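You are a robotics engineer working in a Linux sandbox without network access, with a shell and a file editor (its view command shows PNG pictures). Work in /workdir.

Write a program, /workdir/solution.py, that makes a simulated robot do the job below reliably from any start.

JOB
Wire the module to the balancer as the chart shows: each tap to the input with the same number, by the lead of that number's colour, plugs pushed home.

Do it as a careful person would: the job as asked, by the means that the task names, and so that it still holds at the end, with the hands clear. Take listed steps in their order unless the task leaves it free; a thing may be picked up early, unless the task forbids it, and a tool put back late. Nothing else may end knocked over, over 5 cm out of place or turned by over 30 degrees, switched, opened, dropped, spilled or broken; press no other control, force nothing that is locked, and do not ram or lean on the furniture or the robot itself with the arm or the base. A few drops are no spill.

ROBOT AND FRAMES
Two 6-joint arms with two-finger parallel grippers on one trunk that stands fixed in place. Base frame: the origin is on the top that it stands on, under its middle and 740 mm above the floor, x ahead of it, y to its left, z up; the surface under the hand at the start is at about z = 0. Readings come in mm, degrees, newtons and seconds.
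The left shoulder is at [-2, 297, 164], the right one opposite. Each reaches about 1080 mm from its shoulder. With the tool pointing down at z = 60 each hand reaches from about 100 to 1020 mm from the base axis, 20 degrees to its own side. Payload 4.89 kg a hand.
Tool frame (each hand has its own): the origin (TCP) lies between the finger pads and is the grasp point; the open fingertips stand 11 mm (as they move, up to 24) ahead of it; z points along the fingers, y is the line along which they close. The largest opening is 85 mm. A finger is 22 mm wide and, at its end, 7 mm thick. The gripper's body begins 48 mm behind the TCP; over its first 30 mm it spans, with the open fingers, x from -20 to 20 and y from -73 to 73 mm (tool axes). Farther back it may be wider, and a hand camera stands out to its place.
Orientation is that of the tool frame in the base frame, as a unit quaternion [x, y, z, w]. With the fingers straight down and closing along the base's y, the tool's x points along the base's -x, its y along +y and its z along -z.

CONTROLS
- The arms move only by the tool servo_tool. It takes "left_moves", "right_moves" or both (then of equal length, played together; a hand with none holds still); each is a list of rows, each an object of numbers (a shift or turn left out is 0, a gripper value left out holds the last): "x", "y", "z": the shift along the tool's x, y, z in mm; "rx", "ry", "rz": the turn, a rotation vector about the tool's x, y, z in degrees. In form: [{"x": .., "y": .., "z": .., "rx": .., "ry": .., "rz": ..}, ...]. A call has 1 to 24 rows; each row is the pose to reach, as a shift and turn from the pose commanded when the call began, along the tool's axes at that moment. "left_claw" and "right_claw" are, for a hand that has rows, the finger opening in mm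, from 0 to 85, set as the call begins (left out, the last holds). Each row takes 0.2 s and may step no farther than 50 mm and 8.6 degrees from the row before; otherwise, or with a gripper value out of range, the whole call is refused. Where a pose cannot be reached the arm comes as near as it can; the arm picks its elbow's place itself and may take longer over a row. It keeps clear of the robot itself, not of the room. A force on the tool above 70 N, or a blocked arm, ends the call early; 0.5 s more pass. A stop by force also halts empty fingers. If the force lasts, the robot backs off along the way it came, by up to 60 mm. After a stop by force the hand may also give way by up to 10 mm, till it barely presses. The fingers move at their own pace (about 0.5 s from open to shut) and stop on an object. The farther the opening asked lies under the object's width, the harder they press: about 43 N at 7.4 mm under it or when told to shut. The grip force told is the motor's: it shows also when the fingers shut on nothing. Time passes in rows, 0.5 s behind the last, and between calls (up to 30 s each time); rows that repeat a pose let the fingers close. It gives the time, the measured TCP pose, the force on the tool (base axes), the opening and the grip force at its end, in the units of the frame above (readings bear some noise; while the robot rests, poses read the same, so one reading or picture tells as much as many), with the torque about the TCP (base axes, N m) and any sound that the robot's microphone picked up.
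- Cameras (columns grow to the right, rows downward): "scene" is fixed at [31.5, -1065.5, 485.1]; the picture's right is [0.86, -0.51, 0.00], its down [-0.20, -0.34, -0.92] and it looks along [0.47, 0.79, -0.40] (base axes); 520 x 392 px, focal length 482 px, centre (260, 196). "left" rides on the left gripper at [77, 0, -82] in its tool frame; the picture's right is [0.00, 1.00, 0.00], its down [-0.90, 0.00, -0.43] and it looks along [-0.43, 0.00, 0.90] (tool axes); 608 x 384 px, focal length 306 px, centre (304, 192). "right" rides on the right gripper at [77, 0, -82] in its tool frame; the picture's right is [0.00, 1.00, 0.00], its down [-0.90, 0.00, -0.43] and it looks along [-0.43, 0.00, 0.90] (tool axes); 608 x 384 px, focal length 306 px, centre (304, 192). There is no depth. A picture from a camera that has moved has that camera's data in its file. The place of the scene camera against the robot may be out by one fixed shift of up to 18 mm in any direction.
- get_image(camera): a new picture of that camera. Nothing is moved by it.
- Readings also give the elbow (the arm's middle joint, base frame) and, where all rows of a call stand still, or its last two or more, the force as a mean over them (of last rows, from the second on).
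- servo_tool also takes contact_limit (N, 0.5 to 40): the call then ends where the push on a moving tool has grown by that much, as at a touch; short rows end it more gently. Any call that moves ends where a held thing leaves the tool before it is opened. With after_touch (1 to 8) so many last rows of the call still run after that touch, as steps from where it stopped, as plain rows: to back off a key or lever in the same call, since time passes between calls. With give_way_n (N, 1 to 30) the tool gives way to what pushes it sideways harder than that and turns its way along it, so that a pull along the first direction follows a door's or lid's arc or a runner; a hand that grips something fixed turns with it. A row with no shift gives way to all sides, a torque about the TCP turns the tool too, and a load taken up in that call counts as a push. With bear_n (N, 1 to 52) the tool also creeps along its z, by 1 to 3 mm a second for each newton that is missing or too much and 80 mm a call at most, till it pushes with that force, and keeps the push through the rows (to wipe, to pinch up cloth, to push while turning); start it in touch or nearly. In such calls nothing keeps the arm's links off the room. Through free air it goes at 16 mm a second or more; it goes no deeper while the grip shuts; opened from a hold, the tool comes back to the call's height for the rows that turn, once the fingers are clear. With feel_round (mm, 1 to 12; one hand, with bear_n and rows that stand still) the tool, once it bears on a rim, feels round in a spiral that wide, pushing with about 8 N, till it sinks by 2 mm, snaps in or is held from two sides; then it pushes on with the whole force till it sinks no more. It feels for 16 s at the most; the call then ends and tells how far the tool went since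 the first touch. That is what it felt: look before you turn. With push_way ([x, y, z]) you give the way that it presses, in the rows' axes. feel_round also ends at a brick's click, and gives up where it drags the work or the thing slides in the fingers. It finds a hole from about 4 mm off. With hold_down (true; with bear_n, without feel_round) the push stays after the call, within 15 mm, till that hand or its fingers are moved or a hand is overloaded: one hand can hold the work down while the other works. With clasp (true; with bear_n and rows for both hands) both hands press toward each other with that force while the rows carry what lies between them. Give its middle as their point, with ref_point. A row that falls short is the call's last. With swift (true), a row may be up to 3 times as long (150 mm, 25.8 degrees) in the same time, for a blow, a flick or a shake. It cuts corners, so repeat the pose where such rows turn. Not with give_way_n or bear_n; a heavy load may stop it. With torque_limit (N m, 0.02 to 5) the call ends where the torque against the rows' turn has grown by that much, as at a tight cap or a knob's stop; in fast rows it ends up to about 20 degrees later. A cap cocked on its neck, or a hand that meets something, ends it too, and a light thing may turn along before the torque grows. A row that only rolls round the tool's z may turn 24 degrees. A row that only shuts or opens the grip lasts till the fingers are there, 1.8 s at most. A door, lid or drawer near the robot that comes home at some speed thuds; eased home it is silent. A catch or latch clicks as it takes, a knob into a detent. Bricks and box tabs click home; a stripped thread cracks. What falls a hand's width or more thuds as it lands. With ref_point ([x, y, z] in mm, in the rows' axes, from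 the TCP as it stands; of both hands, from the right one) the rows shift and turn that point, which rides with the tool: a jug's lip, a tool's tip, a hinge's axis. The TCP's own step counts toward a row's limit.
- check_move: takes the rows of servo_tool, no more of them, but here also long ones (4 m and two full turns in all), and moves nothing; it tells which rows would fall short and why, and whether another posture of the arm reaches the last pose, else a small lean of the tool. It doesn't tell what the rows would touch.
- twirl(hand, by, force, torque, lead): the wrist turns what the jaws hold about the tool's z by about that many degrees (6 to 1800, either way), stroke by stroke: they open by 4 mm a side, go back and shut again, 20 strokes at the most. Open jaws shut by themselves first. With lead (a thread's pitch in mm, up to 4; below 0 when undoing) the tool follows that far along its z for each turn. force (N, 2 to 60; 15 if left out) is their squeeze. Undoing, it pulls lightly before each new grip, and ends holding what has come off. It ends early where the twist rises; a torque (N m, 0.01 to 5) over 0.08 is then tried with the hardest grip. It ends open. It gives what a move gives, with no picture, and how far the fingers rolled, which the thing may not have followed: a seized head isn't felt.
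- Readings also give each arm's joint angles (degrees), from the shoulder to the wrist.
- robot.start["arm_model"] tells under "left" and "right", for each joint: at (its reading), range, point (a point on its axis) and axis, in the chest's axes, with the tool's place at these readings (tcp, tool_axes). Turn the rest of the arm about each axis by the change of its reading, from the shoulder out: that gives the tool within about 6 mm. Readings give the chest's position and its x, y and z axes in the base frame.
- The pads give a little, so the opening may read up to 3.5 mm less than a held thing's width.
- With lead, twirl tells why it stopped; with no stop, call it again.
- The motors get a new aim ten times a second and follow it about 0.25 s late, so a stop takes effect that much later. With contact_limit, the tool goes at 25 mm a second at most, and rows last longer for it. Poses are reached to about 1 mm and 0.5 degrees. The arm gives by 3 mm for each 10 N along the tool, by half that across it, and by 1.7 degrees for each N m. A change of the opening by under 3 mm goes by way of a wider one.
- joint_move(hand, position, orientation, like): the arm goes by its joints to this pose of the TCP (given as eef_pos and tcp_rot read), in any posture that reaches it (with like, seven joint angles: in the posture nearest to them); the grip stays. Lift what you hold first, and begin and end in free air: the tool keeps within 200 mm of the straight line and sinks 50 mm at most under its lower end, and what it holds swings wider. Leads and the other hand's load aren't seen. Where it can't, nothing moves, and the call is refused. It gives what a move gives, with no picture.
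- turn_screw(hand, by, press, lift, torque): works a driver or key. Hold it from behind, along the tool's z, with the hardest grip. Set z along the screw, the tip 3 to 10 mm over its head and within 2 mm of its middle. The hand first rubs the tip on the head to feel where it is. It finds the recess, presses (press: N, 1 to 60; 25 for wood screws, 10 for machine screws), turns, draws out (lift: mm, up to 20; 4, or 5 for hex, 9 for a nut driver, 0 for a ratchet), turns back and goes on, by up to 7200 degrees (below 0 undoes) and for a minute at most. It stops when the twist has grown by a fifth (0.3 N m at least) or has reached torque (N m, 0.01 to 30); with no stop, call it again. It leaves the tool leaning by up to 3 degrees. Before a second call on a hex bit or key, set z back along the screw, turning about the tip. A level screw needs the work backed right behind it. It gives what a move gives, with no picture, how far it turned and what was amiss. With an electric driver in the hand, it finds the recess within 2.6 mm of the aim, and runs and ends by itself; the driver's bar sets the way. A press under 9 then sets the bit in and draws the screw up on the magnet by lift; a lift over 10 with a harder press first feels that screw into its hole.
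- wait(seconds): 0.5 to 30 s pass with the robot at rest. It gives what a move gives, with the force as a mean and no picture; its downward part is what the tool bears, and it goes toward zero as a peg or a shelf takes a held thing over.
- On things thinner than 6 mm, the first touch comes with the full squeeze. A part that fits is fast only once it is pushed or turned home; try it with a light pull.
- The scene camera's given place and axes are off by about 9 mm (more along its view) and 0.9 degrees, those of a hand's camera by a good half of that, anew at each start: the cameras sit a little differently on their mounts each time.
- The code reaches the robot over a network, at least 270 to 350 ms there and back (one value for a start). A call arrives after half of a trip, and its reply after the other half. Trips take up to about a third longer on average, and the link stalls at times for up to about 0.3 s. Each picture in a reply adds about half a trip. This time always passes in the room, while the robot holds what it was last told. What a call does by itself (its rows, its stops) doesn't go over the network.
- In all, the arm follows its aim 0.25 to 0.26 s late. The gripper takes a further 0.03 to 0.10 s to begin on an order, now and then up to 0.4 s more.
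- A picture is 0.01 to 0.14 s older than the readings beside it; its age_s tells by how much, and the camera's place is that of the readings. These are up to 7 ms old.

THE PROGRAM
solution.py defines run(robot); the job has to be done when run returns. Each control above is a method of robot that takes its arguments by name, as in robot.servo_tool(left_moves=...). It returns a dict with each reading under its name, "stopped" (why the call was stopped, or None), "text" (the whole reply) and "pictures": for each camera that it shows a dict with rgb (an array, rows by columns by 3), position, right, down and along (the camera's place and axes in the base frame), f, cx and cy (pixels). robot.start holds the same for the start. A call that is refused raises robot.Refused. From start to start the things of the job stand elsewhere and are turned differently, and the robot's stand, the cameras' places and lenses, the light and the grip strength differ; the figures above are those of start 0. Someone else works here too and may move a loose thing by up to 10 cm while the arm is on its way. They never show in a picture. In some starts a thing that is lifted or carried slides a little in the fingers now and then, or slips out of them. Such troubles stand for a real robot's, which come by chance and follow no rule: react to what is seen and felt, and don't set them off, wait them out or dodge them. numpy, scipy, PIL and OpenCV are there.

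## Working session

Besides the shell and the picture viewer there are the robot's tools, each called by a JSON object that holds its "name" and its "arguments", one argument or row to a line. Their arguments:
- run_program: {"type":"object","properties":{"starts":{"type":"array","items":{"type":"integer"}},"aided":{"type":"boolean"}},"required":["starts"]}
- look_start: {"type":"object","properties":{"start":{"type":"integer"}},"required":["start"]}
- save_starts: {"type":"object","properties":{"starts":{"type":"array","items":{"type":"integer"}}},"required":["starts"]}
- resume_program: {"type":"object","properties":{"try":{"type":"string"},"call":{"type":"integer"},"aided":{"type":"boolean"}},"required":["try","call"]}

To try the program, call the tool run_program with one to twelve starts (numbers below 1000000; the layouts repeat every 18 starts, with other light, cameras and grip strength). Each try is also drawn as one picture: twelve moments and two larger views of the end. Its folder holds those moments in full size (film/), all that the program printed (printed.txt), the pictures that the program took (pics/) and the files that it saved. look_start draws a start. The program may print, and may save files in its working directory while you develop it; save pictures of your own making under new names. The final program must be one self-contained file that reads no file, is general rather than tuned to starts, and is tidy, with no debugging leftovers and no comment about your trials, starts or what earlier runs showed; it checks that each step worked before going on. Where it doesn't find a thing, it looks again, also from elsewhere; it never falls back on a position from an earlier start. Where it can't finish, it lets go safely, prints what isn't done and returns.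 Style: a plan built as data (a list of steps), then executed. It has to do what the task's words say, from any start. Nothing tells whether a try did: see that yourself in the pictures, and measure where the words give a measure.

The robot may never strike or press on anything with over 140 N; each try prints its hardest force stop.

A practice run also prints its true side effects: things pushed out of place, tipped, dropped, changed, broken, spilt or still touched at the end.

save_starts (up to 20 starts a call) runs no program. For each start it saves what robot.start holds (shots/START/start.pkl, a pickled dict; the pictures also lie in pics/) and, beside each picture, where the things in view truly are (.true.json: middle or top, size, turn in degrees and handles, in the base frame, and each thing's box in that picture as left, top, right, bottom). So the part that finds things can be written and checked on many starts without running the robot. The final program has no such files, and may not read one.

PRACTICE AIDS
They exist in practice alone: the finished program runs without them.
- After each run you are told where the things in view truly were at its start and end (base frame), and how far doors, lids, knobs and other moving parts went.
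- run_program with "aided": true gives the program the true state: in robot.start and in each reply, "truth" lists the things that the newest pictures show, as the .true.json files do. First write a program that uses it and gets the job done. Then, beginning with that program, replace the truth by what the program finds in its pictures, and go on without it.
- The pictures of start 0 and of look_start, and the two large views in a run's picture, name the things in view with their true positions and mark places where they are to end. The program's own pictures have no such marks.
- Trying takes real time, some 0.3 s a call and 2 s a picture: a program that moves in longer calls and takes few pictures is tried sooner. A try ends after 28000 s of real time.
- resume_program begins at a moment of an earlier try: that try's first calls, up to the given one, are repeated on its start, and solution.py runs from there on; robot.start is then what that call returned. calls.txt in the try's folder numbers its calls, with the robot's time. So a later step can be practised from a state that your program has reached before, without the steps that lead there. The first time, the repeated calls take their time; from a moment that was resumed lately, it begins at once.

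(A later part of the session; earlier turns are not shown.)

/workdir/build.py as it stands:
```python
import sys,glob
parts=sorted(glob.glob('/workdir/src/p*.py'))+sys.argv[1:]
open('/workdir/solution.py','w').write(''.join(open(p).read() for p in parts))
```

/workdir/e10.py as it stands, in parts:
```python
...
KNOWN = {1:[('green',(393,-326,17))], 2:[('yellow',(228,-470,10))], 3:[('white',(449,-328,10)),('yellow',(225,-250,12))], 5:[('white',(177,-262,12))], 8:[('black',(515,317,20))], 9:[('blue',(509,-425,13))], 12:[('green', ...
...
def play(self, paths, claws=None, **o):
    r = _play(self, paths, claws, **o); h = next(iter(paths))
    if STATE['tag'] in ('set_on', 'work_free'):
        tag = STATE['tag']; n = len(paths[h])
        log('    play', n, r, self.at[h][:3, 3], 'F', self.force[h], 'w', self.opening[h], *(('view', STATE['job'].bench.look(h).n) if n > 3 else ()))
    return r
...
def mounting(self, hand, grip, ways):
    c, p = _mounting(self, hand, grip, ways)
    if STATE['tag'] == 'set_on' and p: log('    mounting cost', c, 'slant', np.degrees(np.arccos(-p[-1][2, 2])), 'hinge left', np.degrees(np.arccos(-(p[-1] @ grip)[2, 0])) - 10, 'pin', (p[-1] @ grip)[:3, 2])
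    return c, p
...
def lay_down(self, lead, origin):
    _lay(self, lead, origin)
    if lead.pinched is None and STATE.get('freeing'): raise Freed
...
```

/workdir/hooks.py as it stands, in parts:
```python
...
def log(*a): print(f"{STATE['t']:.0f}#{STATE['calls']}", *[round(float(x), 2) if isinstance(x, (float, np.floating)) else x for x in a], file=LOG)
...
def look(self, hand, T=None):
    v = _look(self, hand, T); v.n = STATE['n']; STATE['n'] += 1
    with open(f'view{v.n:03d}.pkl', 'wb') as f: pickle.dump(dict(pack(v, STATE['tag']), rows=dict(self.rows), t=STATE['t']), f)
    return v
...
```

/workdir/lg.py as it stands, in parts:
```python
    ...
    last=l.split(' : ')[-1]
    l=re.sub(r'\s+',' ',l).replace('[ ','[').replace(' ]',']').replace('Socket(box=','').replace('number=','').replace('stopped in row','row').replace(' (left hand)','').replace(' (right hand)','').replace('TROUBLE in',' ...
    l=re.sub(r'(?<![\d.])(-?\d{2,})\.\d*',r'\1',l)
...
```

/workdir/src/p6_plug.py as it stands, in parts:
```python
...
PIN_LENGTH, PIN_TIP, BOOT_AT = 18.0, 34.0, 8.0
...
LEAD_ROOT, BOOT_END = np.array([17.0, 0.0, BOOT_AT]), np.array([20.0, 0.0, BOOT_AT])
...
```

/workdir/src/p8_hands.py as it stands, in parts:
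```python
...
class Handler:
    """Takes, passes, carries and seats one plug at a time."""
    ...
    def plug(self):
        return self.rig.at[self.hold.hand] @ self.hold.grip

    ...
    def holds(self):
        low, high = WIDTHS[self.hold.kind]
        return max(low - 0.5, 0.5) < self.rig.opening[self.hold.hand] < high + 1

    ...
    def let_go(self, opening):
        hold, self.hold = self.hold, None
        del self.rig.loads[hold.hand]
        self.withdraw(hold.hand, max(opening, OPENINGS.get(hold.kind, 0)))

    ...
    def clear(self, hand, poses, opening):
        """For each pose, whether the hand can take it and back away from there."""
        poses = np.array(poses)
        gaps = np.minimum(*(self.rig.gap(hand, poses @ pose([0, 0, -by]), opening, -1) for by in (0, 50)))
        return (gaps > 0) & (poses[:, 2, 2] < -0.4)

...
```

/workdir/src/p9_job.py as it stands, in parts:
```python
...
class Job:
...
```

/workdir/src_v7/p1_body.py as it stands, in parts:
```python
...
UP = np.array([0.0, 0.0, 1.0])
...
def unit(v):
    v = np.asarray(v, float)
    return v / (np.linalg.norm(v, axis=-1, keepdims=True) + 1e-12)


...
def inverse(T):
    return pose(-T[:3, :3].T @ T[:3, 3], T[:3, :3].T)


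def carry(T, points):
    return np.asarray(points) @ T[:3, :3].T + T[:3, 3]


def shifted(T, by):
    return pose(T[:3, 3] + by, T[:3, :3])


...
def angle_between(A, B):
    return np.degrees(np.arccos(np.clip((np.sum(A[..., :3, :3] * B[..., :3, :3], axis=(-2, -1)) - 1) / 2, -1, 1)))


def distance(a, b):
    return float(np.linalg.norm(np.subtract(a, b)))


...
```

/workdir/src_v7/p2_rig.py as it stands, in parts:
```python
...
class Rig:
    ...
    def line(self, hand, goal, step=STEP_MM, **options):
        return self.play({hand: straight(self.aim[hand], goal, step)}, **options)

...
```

```bash
cd /workdir && for s in 1 2 3; do echo "== $s"; grep -v "module\|label\|study\| free$\|TROUBLE\|comes up\|set_on" runs/030_start$s/log.txt | sed 's/stopped in row/row/; s/(right hand)//; s/(left hand)//' | cut -c1-150 | sed -n 1,58p; done
```

```text
== 1
58#39   fit green [16, 17, 18] [ 395.2 -323.6   15.1] q 0.91 lead 0.08 pin z -0.42 boot z 0.24 root -4.08
58#39 seize ends right merit -5.79 open 40 slant 17.65 wound 42 -162 anchor None
77#45    . r [ 387.3 -318.9   38.7] F [-1.9, -2.4, -0.1] w 32.9 row 5 : LIMIT
78#46     mounting cost 6.41 slant 29.55 hinge left 53.83 pin [-1.  -0.  -0.2]
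86#49     play 28 True [ 419.7 -313.3   58.9] F [-6.4 -0.9 -2.8] w 32.4 view 19
90#50     play 1 True [ 418.9 -314.2   57.6] F [ 0.4  0.3 -0.3] w 39.9
91#51     play 3 True [ 425.5 -285.1  106.9] F [-1.4  0.  -0.8] w 39.9
108#62   fit green [22, 23, 24] [ 393.7 -327.9   17.4] q 0.87 lead 0.05 pin z -0.48 boot z 0.12 root -2.36
108#62 seize ends left merit 6.04 open 40 slant 49.77 wound -119 -1 anchor None
121#65    . l [ 348.3 -314.3   60.7] F [0.1, 0.0, 1.7] w 40.4 row 1 : LIMIT
124#67 PRINT wire lead: the fingers met something on the way in
142#78   fit green [27, 28, 29] [ 393.8 -328.1   17.1] q 0.91 lead 0.08 pin z -0.49 boot z 0.22 root -2.18
142#78 seize ends right merit 10.26 open 40 slant 37.01 wound -116 1 anchor None
163#87    . r [ 381.2 -316.1   40.5] F [-0.7, 0.6, -2.4] w 32.0 row 6 : LIMIT
164#88     mounting cost 6.02 slant 22.36 hinge left 51.1 pin [-1.  -0.  -0.2]
170#90     play 23 True [ 415.4 -314.4   63.6] F [-9.  -2.2 -0.7] w 32.0 view 30
174#91     play 1 True [ 413.6 -314.6   63.4] F [0.  0.6 0.1] w 40.3
175#92     play 3 True [ 407.9 -294.3  115.1] F [ 0.4  0.6 -0.3] w 40.3
190#103   fit green [33, 34, 35] [ 393.6 -328.    17.1] q 0.86 lead 0.04 pin z -0.48 boot z 0.23 root -1.92
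190#103 seize ends left merit 7.7 open 40 slant 28.24 wound -115 1 anchor None
213#113    . l [ 382.6 -320.9   39.4] F [-0.9, 1.1, -1.8] w 33.0 row 5 : LIMIT
214#114     mounting cost 6.07 slant 19.4 hinge left 51.73 pin [-1.  -0.  -0.2]
220#116     play 23 True [ 419.6 -317.3   59.8] F [-4.  -3.4 -1.2] w 32.2 view 36
224#117     play 1 True [ 418.7 -318.4   59.6] F [ 0.1 -0.4 -0.3] w 39.9
226#118     play 3 True [ 424.  -297.9  112.6] F [ 0.7 -0.8 -0.9] w 39.9
245#129   fit green [39, 40, 41] [ 393.8 -328.    18.3] q 0.88 lead 0.04 pin z -0.52 boot z 0.1 root -2.27
245#129 seize ends right merit 9.01 open 40 slant 17.1 wound -117 -2 anchor None
267#138    . r [ 380.6 -323.7   45.3] F [0.0, 2.2, -3.7] w 32.4 row 10 : LIMIT
268#139     mounting cost 7.01 slant 23.74 hinge left 63.41 pin [-1.  -0.  -0.2]
272#140    . r [ 404.  -339.9   55.3] F [-3.9, 0.9, 1.7] w 32.5 row 17 : LIMIT
272#141     play 24 False [ 403.3 -339.6   55.3] F [-3.9  0.9  1.7] w 32.5 view 42
275#142    . r [ 403.8 -339.7   55.2] F [0.1, -0.2, 0.4] w 40.0 heard: thud
275#142     play 1 True [ 403.1 -339.4   55.2] F [ 0.1 -0.2  0.4] w 40.0
277#143     play 3 True [ 424.6 -339.9  106.9] F [-0.1 -0.1 -0.7] w 40.0
292#154   fit green [45, 46, 47] [ 394.1 -328.9   18. ] q 0.85 lead 0.05 pin z -0.52 boot z 0.22 root -1.81
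292#154 seize ends left merit 5.23 open 40 slant 50.17 wound -110 1 anchor None
315#161    . l [ 376.1 -323.    45.7] F [-1.2, 2.1, -4.3] w 32.4 row 10 : LIMIT
316#162     mounting cost 4.24 slant 15.72 hinge left 30.88 pin [-1.  -0.  -0.2]
322#164     play 23 True [ 417.  -319.9   61.7] F [-3.8 -3.8 -5.5] w 32.0 view 48
325#165     play 1 True [ 417.2 -321.1   62.4] F [-1.   1.4 -0.4] w 39.5
326#166     play 3 True [ 417.4 -304.1  112.3] F [-0.8  1.4 -1.1] w 39.5
344#177   fit green [51, 52, 53] [ 394.  -328.9   18.7] q 0.87 lead 0.06 pin z -0.53 boot z 0.13 root -2.02
344#177 seize ends right merit 8.6 open 40 slant 21.06 wound -114 -1 anchor None
361#185    . r [ 396.3 -323.8   39.6] F [1.4, 0.1, -3.8] w 32.7 row 3 : LIMIT
362#186     mounting cost 8.54 slant 18.51 hinge left 83.16 pin [-1.  -0.  -0.2]
368#188     play 23 True [ 420.7 -318.5   58.1] F [-5.3  3.4 -2.6] w 32.3 view 54
371#189    . r [ 420.4 -318.2   57.2] F [-0.4, -0.5, 0.0] w 39.9 heard: thud
371#189     play 1 True [ 419.7 -317.9   57.2] F [-0.4 -0.5  0. ] w 39.9
372#190     play 3 True [ 428.1 -301.7  111.2] F [-0.3  0.4 -0.2] w 39.9
387#201   fit green [57, 58, 59] [ 394.3 -329.8   22.5] q 0.86 lead 0.06 pin z -0.65 boot z 0.05 root -1.54
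387#201 seize sides right merit -16.38 open 22 slant 50.13 wound -109 -3 anchor None
403#208    . r [ 391.4 -341.6   33.4] F [-0.4, -0.9, -3.9] w 13.3 row 4 : LIMIT
404#209 work_free [-35.2  -0.3  11. ] 2 13.3 F [-1.6 -0.8  2.7]
407#211     play 8 True [ 389.7 -322.2   48.1] F [ 0.6 -2.3 17.6] w 19.7 view 60
407#211 PRINT wire lead: the plug slipped in the right hand
407#211 give_up
422#218 PRINT dev time limit
422#218 cpu 78.79 MB 216
== 2
69#40   fit yellow [16, 17, 18] [ 228.1 -470.5    9.6] q 0.89 lead 0.04 pin z 0.12 boot z 0.01 root -6.42
69#40 seize ends right merit 10.93 open 40 slant 24.87 wound 1 6 anchor None
85#47    . r [ 220.5 -468.2   54.4] F [4.0, 0.0, -5.6] w 31.7 row 12 : LIMIT
87#48     mounting cost 6.94 slant 54.99 hinge left 50.93 pin [-1.  -0.  -0.2]
91#49    . r [ 239.3 -463.5   55.5] F [0.5, 0.0, 0.0] w 21.8 row 16 : the held thing left the tool
91#50     play 33 False [ 239.4 -462.7   55.8] F [0.5 0.  0. ] w 21.8 view 19
93#51     play 1 True [ 239.8 -463.1   55.8] F [-0.2  0.2 -0.5] w 39.6
95#52     play 3 True [ 274.4 -450.4   96.5] F [0.5 0.6 0.2] w 39.6
113#63   fit yellow [22, 23, 24] [ 227.4 -474.2   18.5] q 0.83 lead 0.02 pin z 0.11 boot z -0.05 root -5.45
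118#65   fit yellow [22, 23, 24, 25] [ 227.4 -474.1   18.4] q 0.79 lead 0.03 pin z 0.12 boot z -0.06 root -5.69
118#65 seize ends right merit 9.76 open 40 slant 36.52 wound 6 15 anchor None
134#71    . r [ 224.8 -472.8   46.3] F [0.8, 2.7, -2.8] w 32.1 row 6 : LIMIT
135#72     mounting cost 6.85 slant 65.19 hinge left 48.15 pin [-1.  -0.  -0.2]
143#75     play 31 True [ 246.1 -483.5   57.6] F [-5.8  1.6 -0.4] w 32.1 view 26
145#76     play 1 True [ 244.8 -483.5   57.2] F [ 0.4 -0.6  0.1] w 40.1
147#77     play 3 True [ 244.4 -534.5   79.5] F [-0.5  0.3  0.2] w 40.1
163#88   fit yellow [29, 30, 31] [ 229.2 -471.7   25.9] q 0.75 lead 0.03 pin z 0.05 boot z -0.43 root -4.96
163#88 seize ends right merit 12.28 open 40 slant 24.13 wound 135 33 anchor None
180#95    . r [ 236.4 -470.3   50.5] F [-0.7, 1.4, -3.6] w 32.3 row 3 : LIMIT
181#96     mounting cost 4.29 slant 61.77 hinge left 19.22 pin [-1.  -0.  -0.2]
186#98     play 24 True [ 245.8 -492.3   53.2] F [-4.3  8.5 -9.1] w 32.0 view 32
191#99     play 1 True [ 245.2 -492.1   51.9] F [-1.  -1.7 -0.2] w 40.5
192#100     play 3 True [ 241.  -545.2   79.1] F [ 0.7  0.3 -0.5] w 40.1
208#110    . r [ 216.4 -395.9  132.5] F [0.4, -0.3, 1.2] w 85.2 right hand out of reach, approached as far as the arm can: row 7 (row 7: the arm would
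209#111    . r [ 216.4 -396.2  131.9] F [-0.4, 0.9, -0.2] w 85.2 right hand out of reach, approached as far as the arm can: row 1 (row 1: the arm woul
210#112    . r [ 216.4 -396.1  131.9] F [-0.7, -0.6, 0.3] w 85.2 right hand out of reach, approached as far as the arm can: row 1 (row 1: the arm woul
212#114   fit yellow [35, 36, 37] [ 233.3 -474.4   32. ] q 0.78 lead 0.02 pin z 0.16 boot z 0.98 root 26.03
217#116   fit yellow [35, 36, 37, 38] [ 233.5 -474.1   32.8] q 0.79 lead 0.04 pin z 0.12 boot z -0.77 root -3.3
217#116 seize sides right merit 3.63 open 22 slant 51.01 wound -164 68 anchor None
232#123    . r [ 234.  -486.5   43.1] F [1.9, 1.2, -4.1] w 12.8 row 4 : LIMIT
233#124 work_free [-27.8   7.5  23.5] 2 12.8 F [ 5.1 -1.5 -4.3]
237#126     play 11 True [ 246.3 -472.8   50.5] F [ 3.7  6.7 -3.6] w 12.9 view 39
239#127     play 1 True [ 247.4 -471.5   50.4] F [ 0.4  0.1 -4.2] w 12.9
242#128    . r [ 247.5 -430.6   63.2] F [-0.2, 1.1, 0.8] w 2.9 row 13 : the held thing left the tool
242#129     play 18 False [ 247.6 -429.8   63.5] F [-0.2  1.1  0.8] w 2.9 view 40
242#129 PRINT wire lead: the plug slipped in the right hand
242#129 give_up
244#130    . r [ 247.5 -430.8   63.1] F [0.4, -0.4, 1.1] w 3.6 row 2 : LIMIT
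262#143   fit yellow [43, 44, 45] [ 202.9 -454.9   16.3] q 0.63 lead 0.04 pin z -0.44 boot z 0.52 root 21.53
262#143 connect
262#143 seize body left merit -24.42 open 25 slant 42.43 wound 27 -31 anchor None
282#151 lift
284#152 put_down [ 135.7 -355.6    3. ]
284#152 put_down [135.7 -27.6   3. ]
336#168   fit yellow [48, 49, 50] [137.3 -41.9   6.7] q 0.71 lead 0.04 pin z 0.02 boot z 0.16 root 112.34
336#168 connect
336#168 seize pin right merit 0.89 open 17 slant 12.59 wound -2 -42 anchor None
356#177 lift
358#178 hand_over
371#179 receive [297.5  44.  139.1]
375#182   held yellow pin [51, 52] q 0.58 tip moved [ 1.5 -0.4 -1. ] deg 3.02
388#190 insert Socket(box='balancer', number=4)
413#197   held yellow top [53, 54] q 0.58 tip moved [-23.6  -0.3  -9. ] deg 32.15
421#199 PRINT dev time limit
421#199 cpu 58.68 MB 247
== 3
62#39   fit white [16, 17, 18] [ 449.1 -327.6    9.7] q 0.85 lead 0.03 pin z 0.1 boot z 0.37 root -5.86
62#39 seize ends right merit 1.92 open 40 slant 13.33 wound -153 17 anchor None
77#45    . r [ 445.6 -329.6   38.9] F [0.9, -1.0, -3.7] w 32.1 row 5 : LIMIT
78#46     mounting cost 7.99 slant 48.84 hinge left 66.12 pin [-1.   0.  -0.2]
84#47    . r [ 475.6 -311.2   64.3] F [-0.7, -0.2, -0.6] w 21.9 row 24 : the held thing left the tool
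84#48     play 28 False [ 475.6 -311.9   64.9] F [-0.7 -0.2 -0.6] w 21.9 view 19
88#49     play 1 True [ 475.5 -312.1   64.8] F [-0.3 -0.8  0.2] w 40.5
89#50     play 3 True [ 490.8 -276.4  105.2] F [ 0.2 -0.1 -0.2] w 40.5
103#61   fit white [22, 23, 24] [ 450.5 -328.    27.5] q 0.74 lead 0.04 pin z 0.22 boot z -0.29 root 0.31
103#61 seize ends right merit 10.11 open 40 slant 26.94 wound 165 -27 anchor None
116#67    . r [ 444.9 -333.4   54.1] F [-1.6, 0.6, -2.4] w 31.9 row 4 : LIMIT
117#68     mounting cost 2.03 slant 49.89 hinge left 0.0 pin [-1.   0.  -0.2]
126#71     play 31 True [ 470.4 -296.3   57.9] F [-7.4  3.1 -3.1] w 31.9 view 25
129#72     play 1 True [ 469.1 -296.3   57.6] F [-0.6  1.7  1.3] w 39.7
130#73     play 3 True [ 465.2 -253.8   93.9] F [ 0.1 -0.3 -0.7] w 39.6
145#84   fit white [28, 29, 30] [ 459.1 -329.4   38.7] q 0.76 lead 0.03 pin z 0.15 boot z -0.91 root 0.48
145#84 seize sides right merit 20.67 open 22 slant 25.58 wound -130 -100 anchor None
160#90    . r [ 453.8 -327.    53.8] F [3.2, 0.8, -4.2] w 13.3 row 4 : LIMIT
161#91 work_free [-19.9 -48.7  27.6] 2 13.3 F [ 2.8  1.9 -1.3]
165#93     play 15 True [ 475.  -320.2   56.3] F [-6.4  3.1 -5. ] w 13.3 view 31
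168#94     play 1 True [ 474.  -319.4   56.4] F [-0.8  1.4 -3.7] w 12.9
172#96     play 18 True [ 475.  -384.9   74.1] F [-0.3 -0.9 -0.5] w 13.1 view 32
179#98     play 23 True [ 475.  -383.9  124.4] F [ 0.2  0.6 -0.3] w 13.0 view 33
179#98 put_down [ 366.7 -296.4    3. ]
193#102 RESULT white FREED
212#113   fit yellow [36, 37, 38] [ 225.5 -248.9   11.7] q 0.75 lead 0.04 pin z 0.32 boot z 0.31 root 0.26
212#113 seize ends left merit -5.57 open 40 slant 18.44 wound 4 -39 anchor None
225#119    . l [ 214.5 -238.2   36.8] F [0.2, 0.3, -2.7] w 32.4 row 5 : LIMIT
226#120     mounting cost 9.26 slant 20.52 hinge left 81.26 pin [-1.   0.  -0.2]
234#123     play 27 True [ 242.5 -254.    62.8] F [-9.4  6.8 -1.1] w 32.0 view 39
237#124    . l [ 237.2 -255.6   62.8] F [-0.4, -0.1, 0.7] w 39.8 heard: thud row 1 : the force on the tool passed its limit at 70 N (the readings are 
237#124     play 1 False [ 237.2 -254.9   62.2] F [-0.4 -0.1  0.7] w 39.8
238#125     play 3 True [ 228.2 -272.3  113.5] F [-0.5 -0.4  0.3] w 39.8
266#139   fit yellow [42, 43, 44] [ 224.1 -251.    13.4] q 0.71 lead 0.06 pin z 0.42 boot z 0.14 root -0.32
266#139 seize ends left merit 9.0 open 40 slant 27.19 wound -11 -5 anchor None
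290#147    . l [ 218.3 -239.9   38.8] F [-2.8, 2.5, -3.4] w 32.1 row 5 : LIMIT
291#148     mounting cost 11.16 slant 29.19 hinge left 49.3 pin [ 1.  -0.   0.2]
299#151     play 27 True [ 230.5 -254.1   60.7] F [-0.5  5.  -7.2] w 32.1 view 45
303#152    . l [ 230.1 -254.6   60.7] F [0.1, -0.6, -0.6] w 39.6 heard: thud
303#152     play 1 True [ 230.1 -253.9   60.1] F [ 0.1 -0.6 -0.6] w 39.6
305#153     play 3 True [ 222.6 -229.6  110.8] F [-0.2  0.2 -0.6] w 39.6
333#166   fit yellow [48, 49, 50] [ 221.9 -259.4   16.7] q 0.78 lead 0.02 pin z 0.29 boot z 0.11 root -1.38
339#168   fit yellow [48, 49, 50, 51] [ 221.9 -259.5   16.5] q 0.76 lead 0.03 pin z 0.29 boot z 0.11 root -1.33
339#168 seize ends left merit 10.59 open 40 slant 17.13 wound 14 -15 anchor None
361#174    . l [ 215.4 -254.1   44.5] F [-1.4, 1.4, -4.3] w 31.7 row 5 : LIMIT
362#175     mounting cost 7.45 slant 35.03 hinge left 53.38 pin [-1.   0.  -0.2]
370#178     play 31 True [ 242.7 -271.9   63.3] F [-6.6  1.5 -5.2] w 31.7 view 52
373#179     play 1 True [ 238.3 -272.1   62. ] F [-3.9 -2.5  2.3] w 40.1
375#180     play 3 True [ 238.  -303.4  110.1] F [ 0.9  0.4 -0.7] w 39.9
403#194   fit yellow [55, 56, 57] [ 221.6 -260.3   25.7] q 0.86 lead 0.05 pin z 0.05 boot z -0.27 root -1.09
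403#194 seize ends left merit 10.4 open 40 slant 12.38 wound 148 5 anchor None
421#199 PRINT dev time limit
421#199 cpu 75.93 MB 219
```

```bash
cd /workdir && cat > e12.py <<'E'

LIMIT = 270
KNOWN[3] = KNOWN[3][::-1]
VAR = int(re.search(r'start_?(\d+)', os.getcwd())[1]) // 18
_mountings = mountings
def mountings(T, strip):
    W = _mountings(T, strip)
    if VAR == 2: return W
    return sorted([(c - 22 * (angle_between(p[-1], p[len(p) * 6 // 10]) < 0) , p) for c, p in W if abs(p[-1][:3, 2] @ T[:3, 2]) > 0.85], key=lambda w: w[0]) or W
def set_on(self, strip):
    STATE['tag'] = 'pull'
    rig, hold = self.rig, self.hold; hand = hold.hand
    T = rig.aim[hand] @ hold.grip
    path = self.mounting(hand, hold.grip, mountings(T, strip))[1]
    rig.play({hand: [rig.aim[hand]] + path}, contact_limit=25)
    place = carry(inverse(strip.T), carry(T, BOOT_END)); out = strip.T[:3, 0] * np.sign(place[0]); along = strip.T[:3, 1]
    pivot = carry(T, BOOT_END); axis = np.array([0, 0, BOOT_AT]); F = np.array([out, along, UP])
    def go(way, r, step=3):
        goal = shifted(rig.aim[hand], pivot + r * way - carry(rig.aim[hand] @ hold.grip, axis))
        if not self.clear(hand, [goal], 40)[0]: log('    not clear'); return False
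        rig.line(hand, goal, step); return True
    ways = {0: [(0, 0, 1), (1, 0, 1), (-1, 0, 1.5), (0, 0, 1)], 1: [(1, 0, 0.8), (0, 0, 1), (-1, 0, 1.5), (0, 0, 1)], 2: [(0, 1, 1), (0, -1, 1), (0, 0, 1), (0, 1, 1)]}[VAR]
    for n, w in enumerate(ways):
        if not self.holds(): break
        way = unit(np.array(w) @ F); go(way, 21); rec = []; top = 0; r = 22
        while r < 75:
            r += 3 if top > 20 else 5
            if not go(way, r): break
            f = np.linalg.norm(rig.force[hand]); top = max(top, f)
            rec.append('%.0f:%.0f' % (distance(carry(rig.at[hand] @ hold.grip, axis), pivot), f))
            if not self.holds() or f > (36 if n < 3 else 60): break
        if self.holds() and f > 15:
            rig.play({hand: [rig.aim[hand]] * 15}); rec.append('held %.0f' % np.linalg.norm(rig.force[hand]))
        log('    pull', w, *rec, 'F', F @ rig.force[hand], 'w', rig.opening[hand], 'view', STATE['job'].bench.look(hand).n)
        if self.holds() and np.linalg.norm(rig.force[hand]) < 6 and r > 60:
            log('    FREE'); STATE['job'].lay_down(STATE['lead'], pivot); raise Freed
        if self.holds():
            for _ in range(3):
                f = np.linalg.norm(rig.force[hand])
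                if f < 6: break
                r -= f / 2.2; go(way, r)
            pivot = pivot + way * max(r - 22, 0); log('    slack at', r, 'pivot', carry(inverse(strip.T), pivot))
    place = self.plug()[:3, 3]
    self.let_go(25)
    return place
Handler.set_on = set_on
_f2 = Job.free
def free(self, lead, *a): STATE['lead'] = lead; return _f2(self, lead, *a)
Job.free = free
side_options = lambda T: []
E
python3 build.py hooks.py e10.py e12.py
```

```text
(no output)
```

{"name": "run_program", "arguments": {
  "starts": [1,3,5,9,19,21,23,37,41]
}}

```text
start 1: the program ran to its end; ended at 275 s after 156 calls; force stops 0; side effects: tap lead green a is still touched; picture: runs/031_start1/film.png
truly, at the start (base frame, mm): black lead middle [288.0, 301.0, 16.0]; black plug middle [430.0, 251.0, 31.0], turned 90.0 degrees; black plug middle [164.0, 235.0, 7.0], turned 8.0 degrees; brown lead middle [287.0, 331.0, 15.0]; brown plug middle [430.0, 293.0, 31.0], turned 90.0 degrees; red lead middle [269.0, 188.0, 10.0]; red plug middle [356.0, 199.0, 7.0], turned 41.0 degrees; red plug middle [151.0, 150.0, 7.0], turned -149.0 degrees; orange lead middle [298.0, 238.0, 12.0]; orange plug middle [430.0, 209.0, 31.0], turned 90.0 degrees; orange plug middle [185.0, 183.0, 31.0], turned 57.0 degrees; yellow lead middle [377.0, -319.0, 19.0]; yellow plug middle [501.0, -306.0, 7.0], turned 117.0 degrees; yellow plug middle [210.0, -309.0, 31.0], turned 90.0 degrees; green lead middle [318.0, -304.0, 11.0]; green plug middle [397.0, -316.0, 12.0], turned -63.0 degrees
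truly, at the end (base frame, mm): black lead middle [288.0, 301.0, 16.0]; black plug middle [430.0, 251.0, 31.0], turned 90.0 degrees; black plug middle [164.0, 235.0, 7.0], turned 8.0 degrees; brown lead middle [287.0, 331.0, 15.0]; brown plug middle [430.0, 293.0, 31.0], turned 90.0 degrees; brown plug middle [150.0, 283.0, 8.0], turned 55.0 degrees; red lead middle [269.0, 188.0, 10.0]; red plug middle [356.0, 199.0, 7.0], turned 41.0 degrees; red plug middle [151.0, 150.0, 7.0], turned -149.0 degrees; orange lead middle [298.0, 238.0, 12.0]; orange plug middle [430.0, 209.0, 31.0], turned 90.0 degrees; orange plug middle [185.0, 183.0, 31.0], turned 57.0 degrees; yellow lead middle [359.0, -345.0, 19.0]; yellow plug middle [481.0, -309.0, 8.0], turned 120.0 degrees; yellow plug middle [210.0, -309.0, 31.0], turned 75.0 degrees; green lead middle [409.0, -313.0, 29.0]
dev time limit

start 3: the program ran to its end; ended at 198 s after 111 calls; force stops 0; side effects: none; picture: runs/031_start3/film.png
truly, at the start (base frame, mm): black lead middle [446.0, 332.0, 22.0]; black plug middle [564.0, 306.0, 7.0], turned -160.0 degrees; black plug middle [260.0, 301.0, 31.0], turned 90.0 degrees; brown lead middle [403.0, 402.0, 8.0]; brown plug middle [485.0, 419.0, 8.0], turned 7.0 degrees; red lead middle [424.0, 182.0, 4.0]; red plug middle [487.0, 171.0, 10.0], turned -26.0 degrees; red plug middle [343.0, 79.0, 7.0], turned 68.0 degrees; orange lead middle [401.0, 321.0, 15.0]; orange plug middle [545.0, 285.0, 7.0], turned -176.0 degrees; orange plug middle [260.0, 259.0, 31.0], turned 89.0 degrees; yellow lead middle [406.0, -256.0, 21.0]; yellow plug middle [531.0, -272.0, 7.0], turned -167.0 degrees; yellow plug middle [223.0, -257.0, 14.0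], turned -60.0 degrees; green lead middle [377.0, -213.0, 21.0]; green plug middle [541.0, -188.0, 8.0], turned -133.0 degrees
truly, at the end (base frame, mm): black plug middle [564.0, 306.0, 7.0], turned -160.0 degrees; red lead middle [424.0, 182.0, 4.0]; red plug middle [343.0, 79.0, 7.0], turned 68.0 degrees; orange lead middle [401.0, 321.0, 15.0]; orange plug middle [545.0, 285.0, 7.0], turned -176.0 degrees; orange plug middle [260.0, 259.0, 31.0], turned 89.0 degrees; yellow lead middle [407.0, -226.0, 7.0]; yellow plug middle [500.0, -158.0, 13.0], turned 98.0 degrees; yellow plug middle [315.0, -366.0, 10.0], turned -138.0 degrees; green lead middle [380.0, -209.0, 20.0]; green plug middle [546.0, -183.0, 7.0], turned -134.0 degrees; green plug middle [248.0, -153.0, 8.0], turned -2.0 degrees; blue lead middle [365.0, -421.0, 6.0]; blue plug middle [526.0, -434.0, 7.0], turned -24.0 degrees; blue plug middle [232.0, -403.0, 7.0], turned -136.0 degrees; white lead middle [303.0, -287.0, 20.0]

start 5: the program ran to its end; ended at 272 s after 136 calls; force stops 0; side effects: none; picture: runs/031_start5/film.png
truly, at the start (base frame, mm): black lead middle [320.0, 410.0, 12.0]; black plug middle [430.0, 351.0, 31.0], turned 90.0 degrees; black plug middle [210.0, 351.0, 31.0], turned 90.0 degrees; brown lead middle [383.0, 424.0, 10.0]; brown plug middle [490.0, 370.0, 7.0], turned -149.0 degrees; brown plug middle [210.0, 393.0, 31.0], turned 90.0 degrees; red lead middle [367.0, 302.0, 18.0]; red plug middle [359.0, 233.0, 8.0], turned -35.0 degrees; red plug middle [263.0, 280.0, 7.0], turned 25.0 degrees; orange lead middle [370.0, 322.0, 18.0]; orange plug middle [504.0, 297.0, 7.0], turned -111.0 degrees; orange plug middle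 [210.0, 309.0, 31.0], turned 90.0 degrees; yellow lead middle [271.0, -248.0, 21.0]; yellow plug middle [430.0, -209.0, 31.0], turned 90.0 degrees; yellow plug middle [131.0, -208.0, 7.0], turned -20.0 degrees; green lead middle [272.0, -205.0, 20.0]
truly, at the end (base frame, mm): black lead middle [320.0, 410.0, 12.0]; black plug middle [430.0, 351.0, 31.0], turned 90.0 degrees; black plug middle [210.0, 351.0, 31.0], turned 90.0 degrees; brown lead middle [383.0, 424.0, 10.0]; brown plug middle [210.0, 393.0, 31.0], turned 90.0 degrees; red lead middle [367.0, 302.0, 18.0]; red plug middle [359.0, 233.0, 8.0], turned -35.0 degrees; red plug middle [263.0, 280.0, 7.0], turned 25.0 degrees; orange lead middle [370.0, 322.0, 18.0]; orange plug middle [504.0, 297.0, 7.0], turned -111.0 degrees; orange plug middle [210.0, 309.0, 31.0], turned 90.0 degrees; yellow lead middle [275.0, -258.0, 20.0]; yellow plug middle [430.0, -209.0, 31.0], turned 104.0 degrees; yellow plug middle [132.0, -213.0, 7.0], turned 129.0 degrees; green lead middle [279.0, -210.0, 19.0]; green plug middle [430.0, -167.0, 31.0], turned 90.0 degrees
dev time limit

start 9: the program ran to its end; ended at 185 s after 119 calls; force stops 0; side effects: none; picture: runs/031_start9/film.png
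truly, at the start (base frame, mm): black lead middle [336.0, 245.0, 16.0]; black plug middle [480.0, 201.0, 31.0], turned 90.0 degrees; black plug middle [191.0, 181.0, 8.0], turned 30.0 degrees; brown lead middle [247.0, 227.0, 16.0]; brown plug middle [363.0, 125.0, 10.0], turned 128.0 degrees; brown plug middle [116.0, 279.0, 7.0], turned -80.0 degrees; red lead middle [359.0, 116.0, 24.0]; red plug middle [523.0, 122.0, 8.0], turned 126.0 degrees; orange lead middle [370.0, 218.0, 12.0]; orange plug middle [480.0, 159.0, 31.0], turned 90.0 degrees; orange plug middle [260.0, 159.0, 31.0], turned 90.0 degrees; yellow lead middle [370.0, -418.0, 12.0]; yellow plug middle [480.0, -359.0, 31.0], turned 90.0 degrees; yellow plug middle [260.0, -359.0, 31.0], turned 90.0 degrees; green lead middle [416.0, -284.0, 18.0]; green plug middle [568.0, -338.0, 7.0], turned 108.0 degrees
truly, at the end (base frame, mm): black lead middle [336.0, 245.0, 16.0]; black plug middle [480.0, 201.0, 31.0], turned 90.0 degrees; black plug middle [191.0, 181.0, 8.0], turned 30.0 degrees; brown lead middle [247.0, 227.0, 16.0]; brown plug middle [363.0, 125.0, 10.0], turned 128.0 degrees; red lead middle [359.0, 116.0, 24.0]; red plug middle [523.0, 122.0, 8.0], turned 126.0 degrees; orange lead middle [370.0, 218.0, 12.0]; orange plug middle [480.0, 159.0, 31.0], turned 90.0 degrees; orange plug middle [260.0, 159.0, 31.0], turned 90.0 degrees; yellow lead middle [370.0, -418.0, 12.0]; yellow plug middle [480.0, -359.0, 31.0], turned 91.0 degrees; yellow plug middle [260.0, -359.0, 31.0], turned 90.0 degrees; green lead middle [416.0, -284.0, 18.0]; green plug middle [568.0, -338.0, 7.0], turned 108.0 degrees; green plug middle [316.0, -262.0, 7.0], turned -39.0 degrees

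start 19: the program ran to its end; ended at 271 s after 153 calls; force stops 0; side effects: tap lead green a is still touched; picture: runs/031_start19/film.png
truly, at the start (base frame, mm): black lead middle [288.0, 301.0, 16.0]; black plug middle [430.0, 251.0, 31.0], turned 90.0 degrees; brown lead middle [287.0, 331.0, 15.0]; brown plug middle [430.0, 293.0, 31.0], turned 90.0 degrees; red lead middle [269.0, 188.0, 10.0]; red plug middle [356.0, 199.0, 7.0], turned 41.0 degrees; orange lead middle [298.0, 238.0, 12.0]; orange plug middle [430.0, 209.0, 31.0], turned 90.0 degrees; yellow lead middle [377.0, -319.0, 19.0]; yellow plug middle [501.0, -306.0, 7.0], turned 117.0 degrees; yellow plug middle [210.0, -309.0, 31.0], turned 90.0 degrees; green lead middle [318.0, -304.0, 11.0]; green plug middle [397.0, -316.0, 12.0], turned -63.0 degrees; green plug middle [293.0, -188.0, 7.0], turned 81.0 degrees; blue lead middle [335.0, -439.0, 7.0]; blue plug middle [477.0, -441.0, 11.0], turned 114.0 degrees
truly, at the end (base frame, mm): black lead middle [288.0, 301.0, 16.0]; black plug middle [430.0, 251.0, 31.0], turned 90.0 degrees; black plug middle [164.0, 235.0, 7.0], turned 8.0 degrees; brown lead middle [287.0, 331.0, 15.0]; brown plug middle [430.0, 293.0, 31.0], turned 90.0 degrees; brown plug middle [150.0, 283.0, 8.0], turned 55.0 degrees; red lead middle [269.0, 188.0, 10.0]; red plug middle [356.0, 199.0, 7.0], turned 41.0 degrees; red plug middle [151.0, 150.0, 7.0], turned -149.0 degrees; orange lead middle [298.0, 238.0, 12.0]; orange plug middle [430.0, 209.0, 31.0], turned 90.0 degrees; orange plug middle [185.0, 183.0, 31.0], turned 57.0 degrees; yellow lead middle [365.0, -344.0, 18.0]; yellow plug middle [494.0, -321.0, 7.0],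 turned 123.0 degrees; yellow plug middle [210.0, -309.0, 31.0], turned 74.0 degrees; green lead middle [347.0, -350.0, 20.0]
dev time limit

start 21: the program ran to its end; ended at 272 s after 145 calls; force stops 0; side effects: none; picture: runs/031_start21/film.png
truly, at the start (base frame, mm): black lead middle [446.0, 332.0, 22.0]; black plug middle [564.0, 306.0, 7.0], turned -160.0 degrees; black plug middle [260.0, 301.0, 31.0], turned 90.0 degrees; brown lead middle [403.0, 402.0, 8.0]; brown plug middle [485.0, 419.0, 8.0], turned 7.0 degrees; brown plug middle [260.0, 343.0, 31.0], turned 90.0 degrees; red lead middle [424.0, 182.0, 4.0]; red plug middle [487.0, 171.0, 10.0], turned -26.0 degrees; red plug middle [343.0, 79.0, 7.0], turned 68.0 degrees; orange lead middle [401.0, 321.0, 15.0]; orange plug middle [545.0, 285.0, 7.0], turned -176.0 degrees; orange plug middle [260.0, 259.0, 31.0], turned 89.0 degrees; yellow lead middle [406.0, -256.0, 21.0]; yellow plug middle [531.0, -272.0, 7.0], turned -167.0 degrees; yellow plug middle [223.0, -257.0, 14.0], turned -60.0 degrees; green lead middle [377.0, -213.0, 21.0]
truly, at the end (base frame, mm): black lead middle [446.0, 332.0, 22.0]; black plug middle [564.0, 306.0, 7.0], turned -160.0 degrees; brown lead middle [403.0, 402.0, 8.0]; brown plug middle [485.0, 419.0, 8.0], turned 7.0 degrees; red lead middle [424.0, 182.0, 4.0]; red plug middle [343.0, 79.0, 7.0], turned 68.0 degrees; orange lead middle [401.0, 321.0, 15.0]; orange plug middle [545.0, 285.0, 7.0], turned -176.0 degrees; yellow lead middle [407.0, -258.0, 21.0]; yellow plug middle [531.0, -272.0, 7.0], turned 171.0 degrees; yellow plug middle [222.0, -259.0, 20.0], turned -96.0 degrees; green lead middle [377.0,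 -212.0, 21.0]; green plug middle [541.0, -188.0, 8.0], turned -133.0 degrees; green plug middle [248.0, -154.0, 8.0], turned -3.0 degrees; blue lead middle [365.0, -421.0, 6.0]; blue plug middle [526.0, -434.0, 7.0], turned -24.0 degrees
dev time limit

start 23: the program ran to its end; ended at 271 s after 140 calls; force stops 0; side effects: none; picture: runs/031_start23/film.png
truly, at the start (base frame, mm): black lead middle [320.0, 410.0, 12.0]; black plug middle [430.0, 351.0, 31.0], turned 90.0 degrees; black plug middle [210.0, 351.0, 31.0], turned 90.0 degrees; brown lead middle [383.0, 424.0, 10.0]; brown plug middle [490.0, 371.0, 7.0], turned -149.0 degrees; brown plug middle [210.0, 393.0, 31.0], turned 90.0 degrees; red lead middle [367.0, 302.0, 18.0]; red plug middle [359.0, 233.0, 8.0], turned -35.0 degrees; red plug middle [263.0, 280.0, 7.0], turned 25.0 degrees; orange lead middle [370.0, 322.0, 18.0]; orange plug middle [504.0, 297.0, 7.0], turned -111.0 degrees; orange plug middle [210.0, 309.0, 31.0], turned 90.0 degrees; yellow lead middle [271.0, -248.0, 21.0]; yellow plug middle [430.0, -209.0, 31.0], turned 90.0 degrees; yellow plug middle [131.0, -208.0, 7.0], turned -20.0 degrees; green lead middle [272.0, -205.0, 20.0]
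truly, at the end (base frame, mm): black lead middle [320.0, 410.0, 12.0]; black plug middle [430.0, 351.0, 31.0], turned 90.0 degrees; black plug middle [210.0, 351.0, 31.0], turned 90.0 degrees; brown lead middle [383.0, 424.0, 10.0]; brown plug middle [490.0, 371.0, 7.0], turned -149.0 degrees; brown plug middle [210.0, 393.0, 31.0], turned 90.0 degrees; red lead middle [367.0, 302.0, 18.0]; red plug middle [359.0, 233.0, 8.0], turned -35.0 degrees; red plug middle [263.0, 280.0, 7.0], turned 25.0 degrees; orange lead middle [370.0, 322.0, 18.0]; orange plug middle [504.0, 297.0, 7.0], turned -111.0 degrees; orange plug middle [210.0, 309.0, 31.0], turned 90.0 degrees; yellow lead middle [269.0, -253.0, 21.0]; yellow plug middle [430.0, -209.0, 31.0], turned 91.0 degrees; yellow plug middle [129.0, -219.0, 7.0], turned -45.0 degrees; green lead middle [273.0, -207.0, 19.0]
dev time limit

start 37: the program ran to its end; ended at 272 s after 154 calls; force stops 0; side effects: tap lead green b is still touched; picture: runs/031_start37/film.png
truly, at the start (base frame, mm): black lead middle [288.0, 301.0, 16.0]; black plug middle [430.0, 251.0, 31.0], turned 90.0 degrees; black plug middle [164.0, 235.0, 7.0], turned 8.0 degrees; brown lead middle [287.0, 331.0, 15.0]; brown plug middle [430.0, 293.0, 31.0], turned 90.0 degrees; brown plug middle [150.0, 283.0, 8.0], turned 55.0 degrees; red lead middle [269.0, 188.0, 10.0]; red plug middle [356.0, 199.0, 7.0], turned 41.0 degrees; red plug middle [151.0, 150.0, 7.0], turned -149.0 degrees; orange lead middle [298.0, 238.0, 12.0]; orange plug middle [430.0, 209.0, 31.0], turned 90.0 degrees; orange plug middle [185.0, 183.0, 31.0], turned 57.0 degrees; yellow lead middle [377.0, -319.0, 19.0]; yellow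 plug middle [501.0, -306.0, 7.0], turned 117.0 degrees; yellow plug middle [210.0, -309.0, 31.0], turned 90.0 degrees; green lead middle [318.0, -304.0, 11.0]
truly, at the end (base frame, mm): black lead middle [288.0, 301.0, 16.0]; black plug middle [430.0, 251.0, 31.0], turned 90.0 degrees; black plug middle [164.0, 235.0, 7.0], turned 8.0 degrees; brown lead middle [287.0, 331.0, 15.0]; brown plug middle [430.0, 293.0, 31.0], turned 90.0 degrees; brown plug middle [150.0, 283.0, 8.0], turned 55.0 degrees; red lead middle [269.0, 188.0, 10.0]; red plug middle [356.0, 199.0, 7.0], turned 41.0 degrees; red plug middle [151.0, 150.0, 7.0], turned -149.0 degrees; orange lead middle [298.0, 238.0, 12.0]; orange plug middle [430.0, 209.0, 31.0], turned 90.0 degrees; orange plug middle [185.0, 183.0, 31.0], turned 57.0 degrees; yellow lead middle [361.0, -347.0, 17.0]; yellow plug middle [487.0, -327.0, 7.0], turned 115.0 degrees; yellow plug middle [210.0, -309.0, 31.0], turned 77.0 degrees; green lead middle [342.0, -299.0, 20.0]
dev time limit

start 41: the program ran to its end; ended at 273 s after 140 calls; force stops 0; side effects: none; picture: runs/031_start41/film.png
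truly, at the start (base frame, mm): black plug middle [430.0, 351.0, 31.0], turned 90.0 degrees; brown lead middle [383.0, 424.0, 10.0]; brown plug middle [490.0, 370.0, 7.0], turned -149.0 degrees; red lead middle [367.0, 302.0, 18.0]; red plug middle [359.0, 233.0, 8.0], turned -35.0 degrees; red plug middle [263.0, 280.0, 7.0], turned 25.0 degrees; orange lead middle [370.0, 322.0, 18.0]; orange plug middle [504.0, 297.0, 7.0], turned -111.0 degrees; orange plug middle [210.0, 309.0, 31.0], turned 90.0 degrees; yellow lead middle [271.0, -248.0, 21.0]; yellow plug middle [430.0, -209.0, 31.0], turned 90.0 degrees; yellow plug middle [131.0, -208.0, 7.0], turned -20.0 degrees; green lead middle [272.0, -205.0, 20.0]; green plug middle [430.0, -167.0, 31.0], turned 90.0 degrees; green plug middle [154.0, -163.0, 7.0], turned -65.0 degrees; blue lead middle [375.0, -303.0, 21.0]
truly, at the end (base frame, mm): black lead middle [320.0, 410.0, 12.0]; black plug middle [430.0, 351.0, 31.0], turned 90.0 degrees; black plug middle [210.0, 351.0, 31.0], turned 90.0 degrees; brown lead middle [383.0, 424.0, 10.0]; brown plug middle [490.0, 370.0, 7.0], turned -149.0 degrees; brown plug middle [210.0, 393.0, 31.0], turned 90.0 degrees; red lead middle [367.0, 302.0, 18.0]; red plug middle [359.0, 233.0, 8.0], turned -35.0 degrees; red plug middle [263.0, 280.0, 7.0], turned 25.0 degrees; orange lead middle [370.0, 322.0, 18.0]; orange plug middle [504.0, 297.0, 7.0], turned -111.0 degrees; orange plug middle [210.0, 309.0, 31.0], turned 90.0 degrees; yellow lead middle [282.0, -269.0, 21.0]; yellow plug middle [430.0, -209.0, 31.0], turned 98.0 degrees; yellow plug middle [156.0, -224.0, 7.0], turned -65.0 degrees; green lead middle [273.0, -197.0, 19.0]
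dev time limit
```

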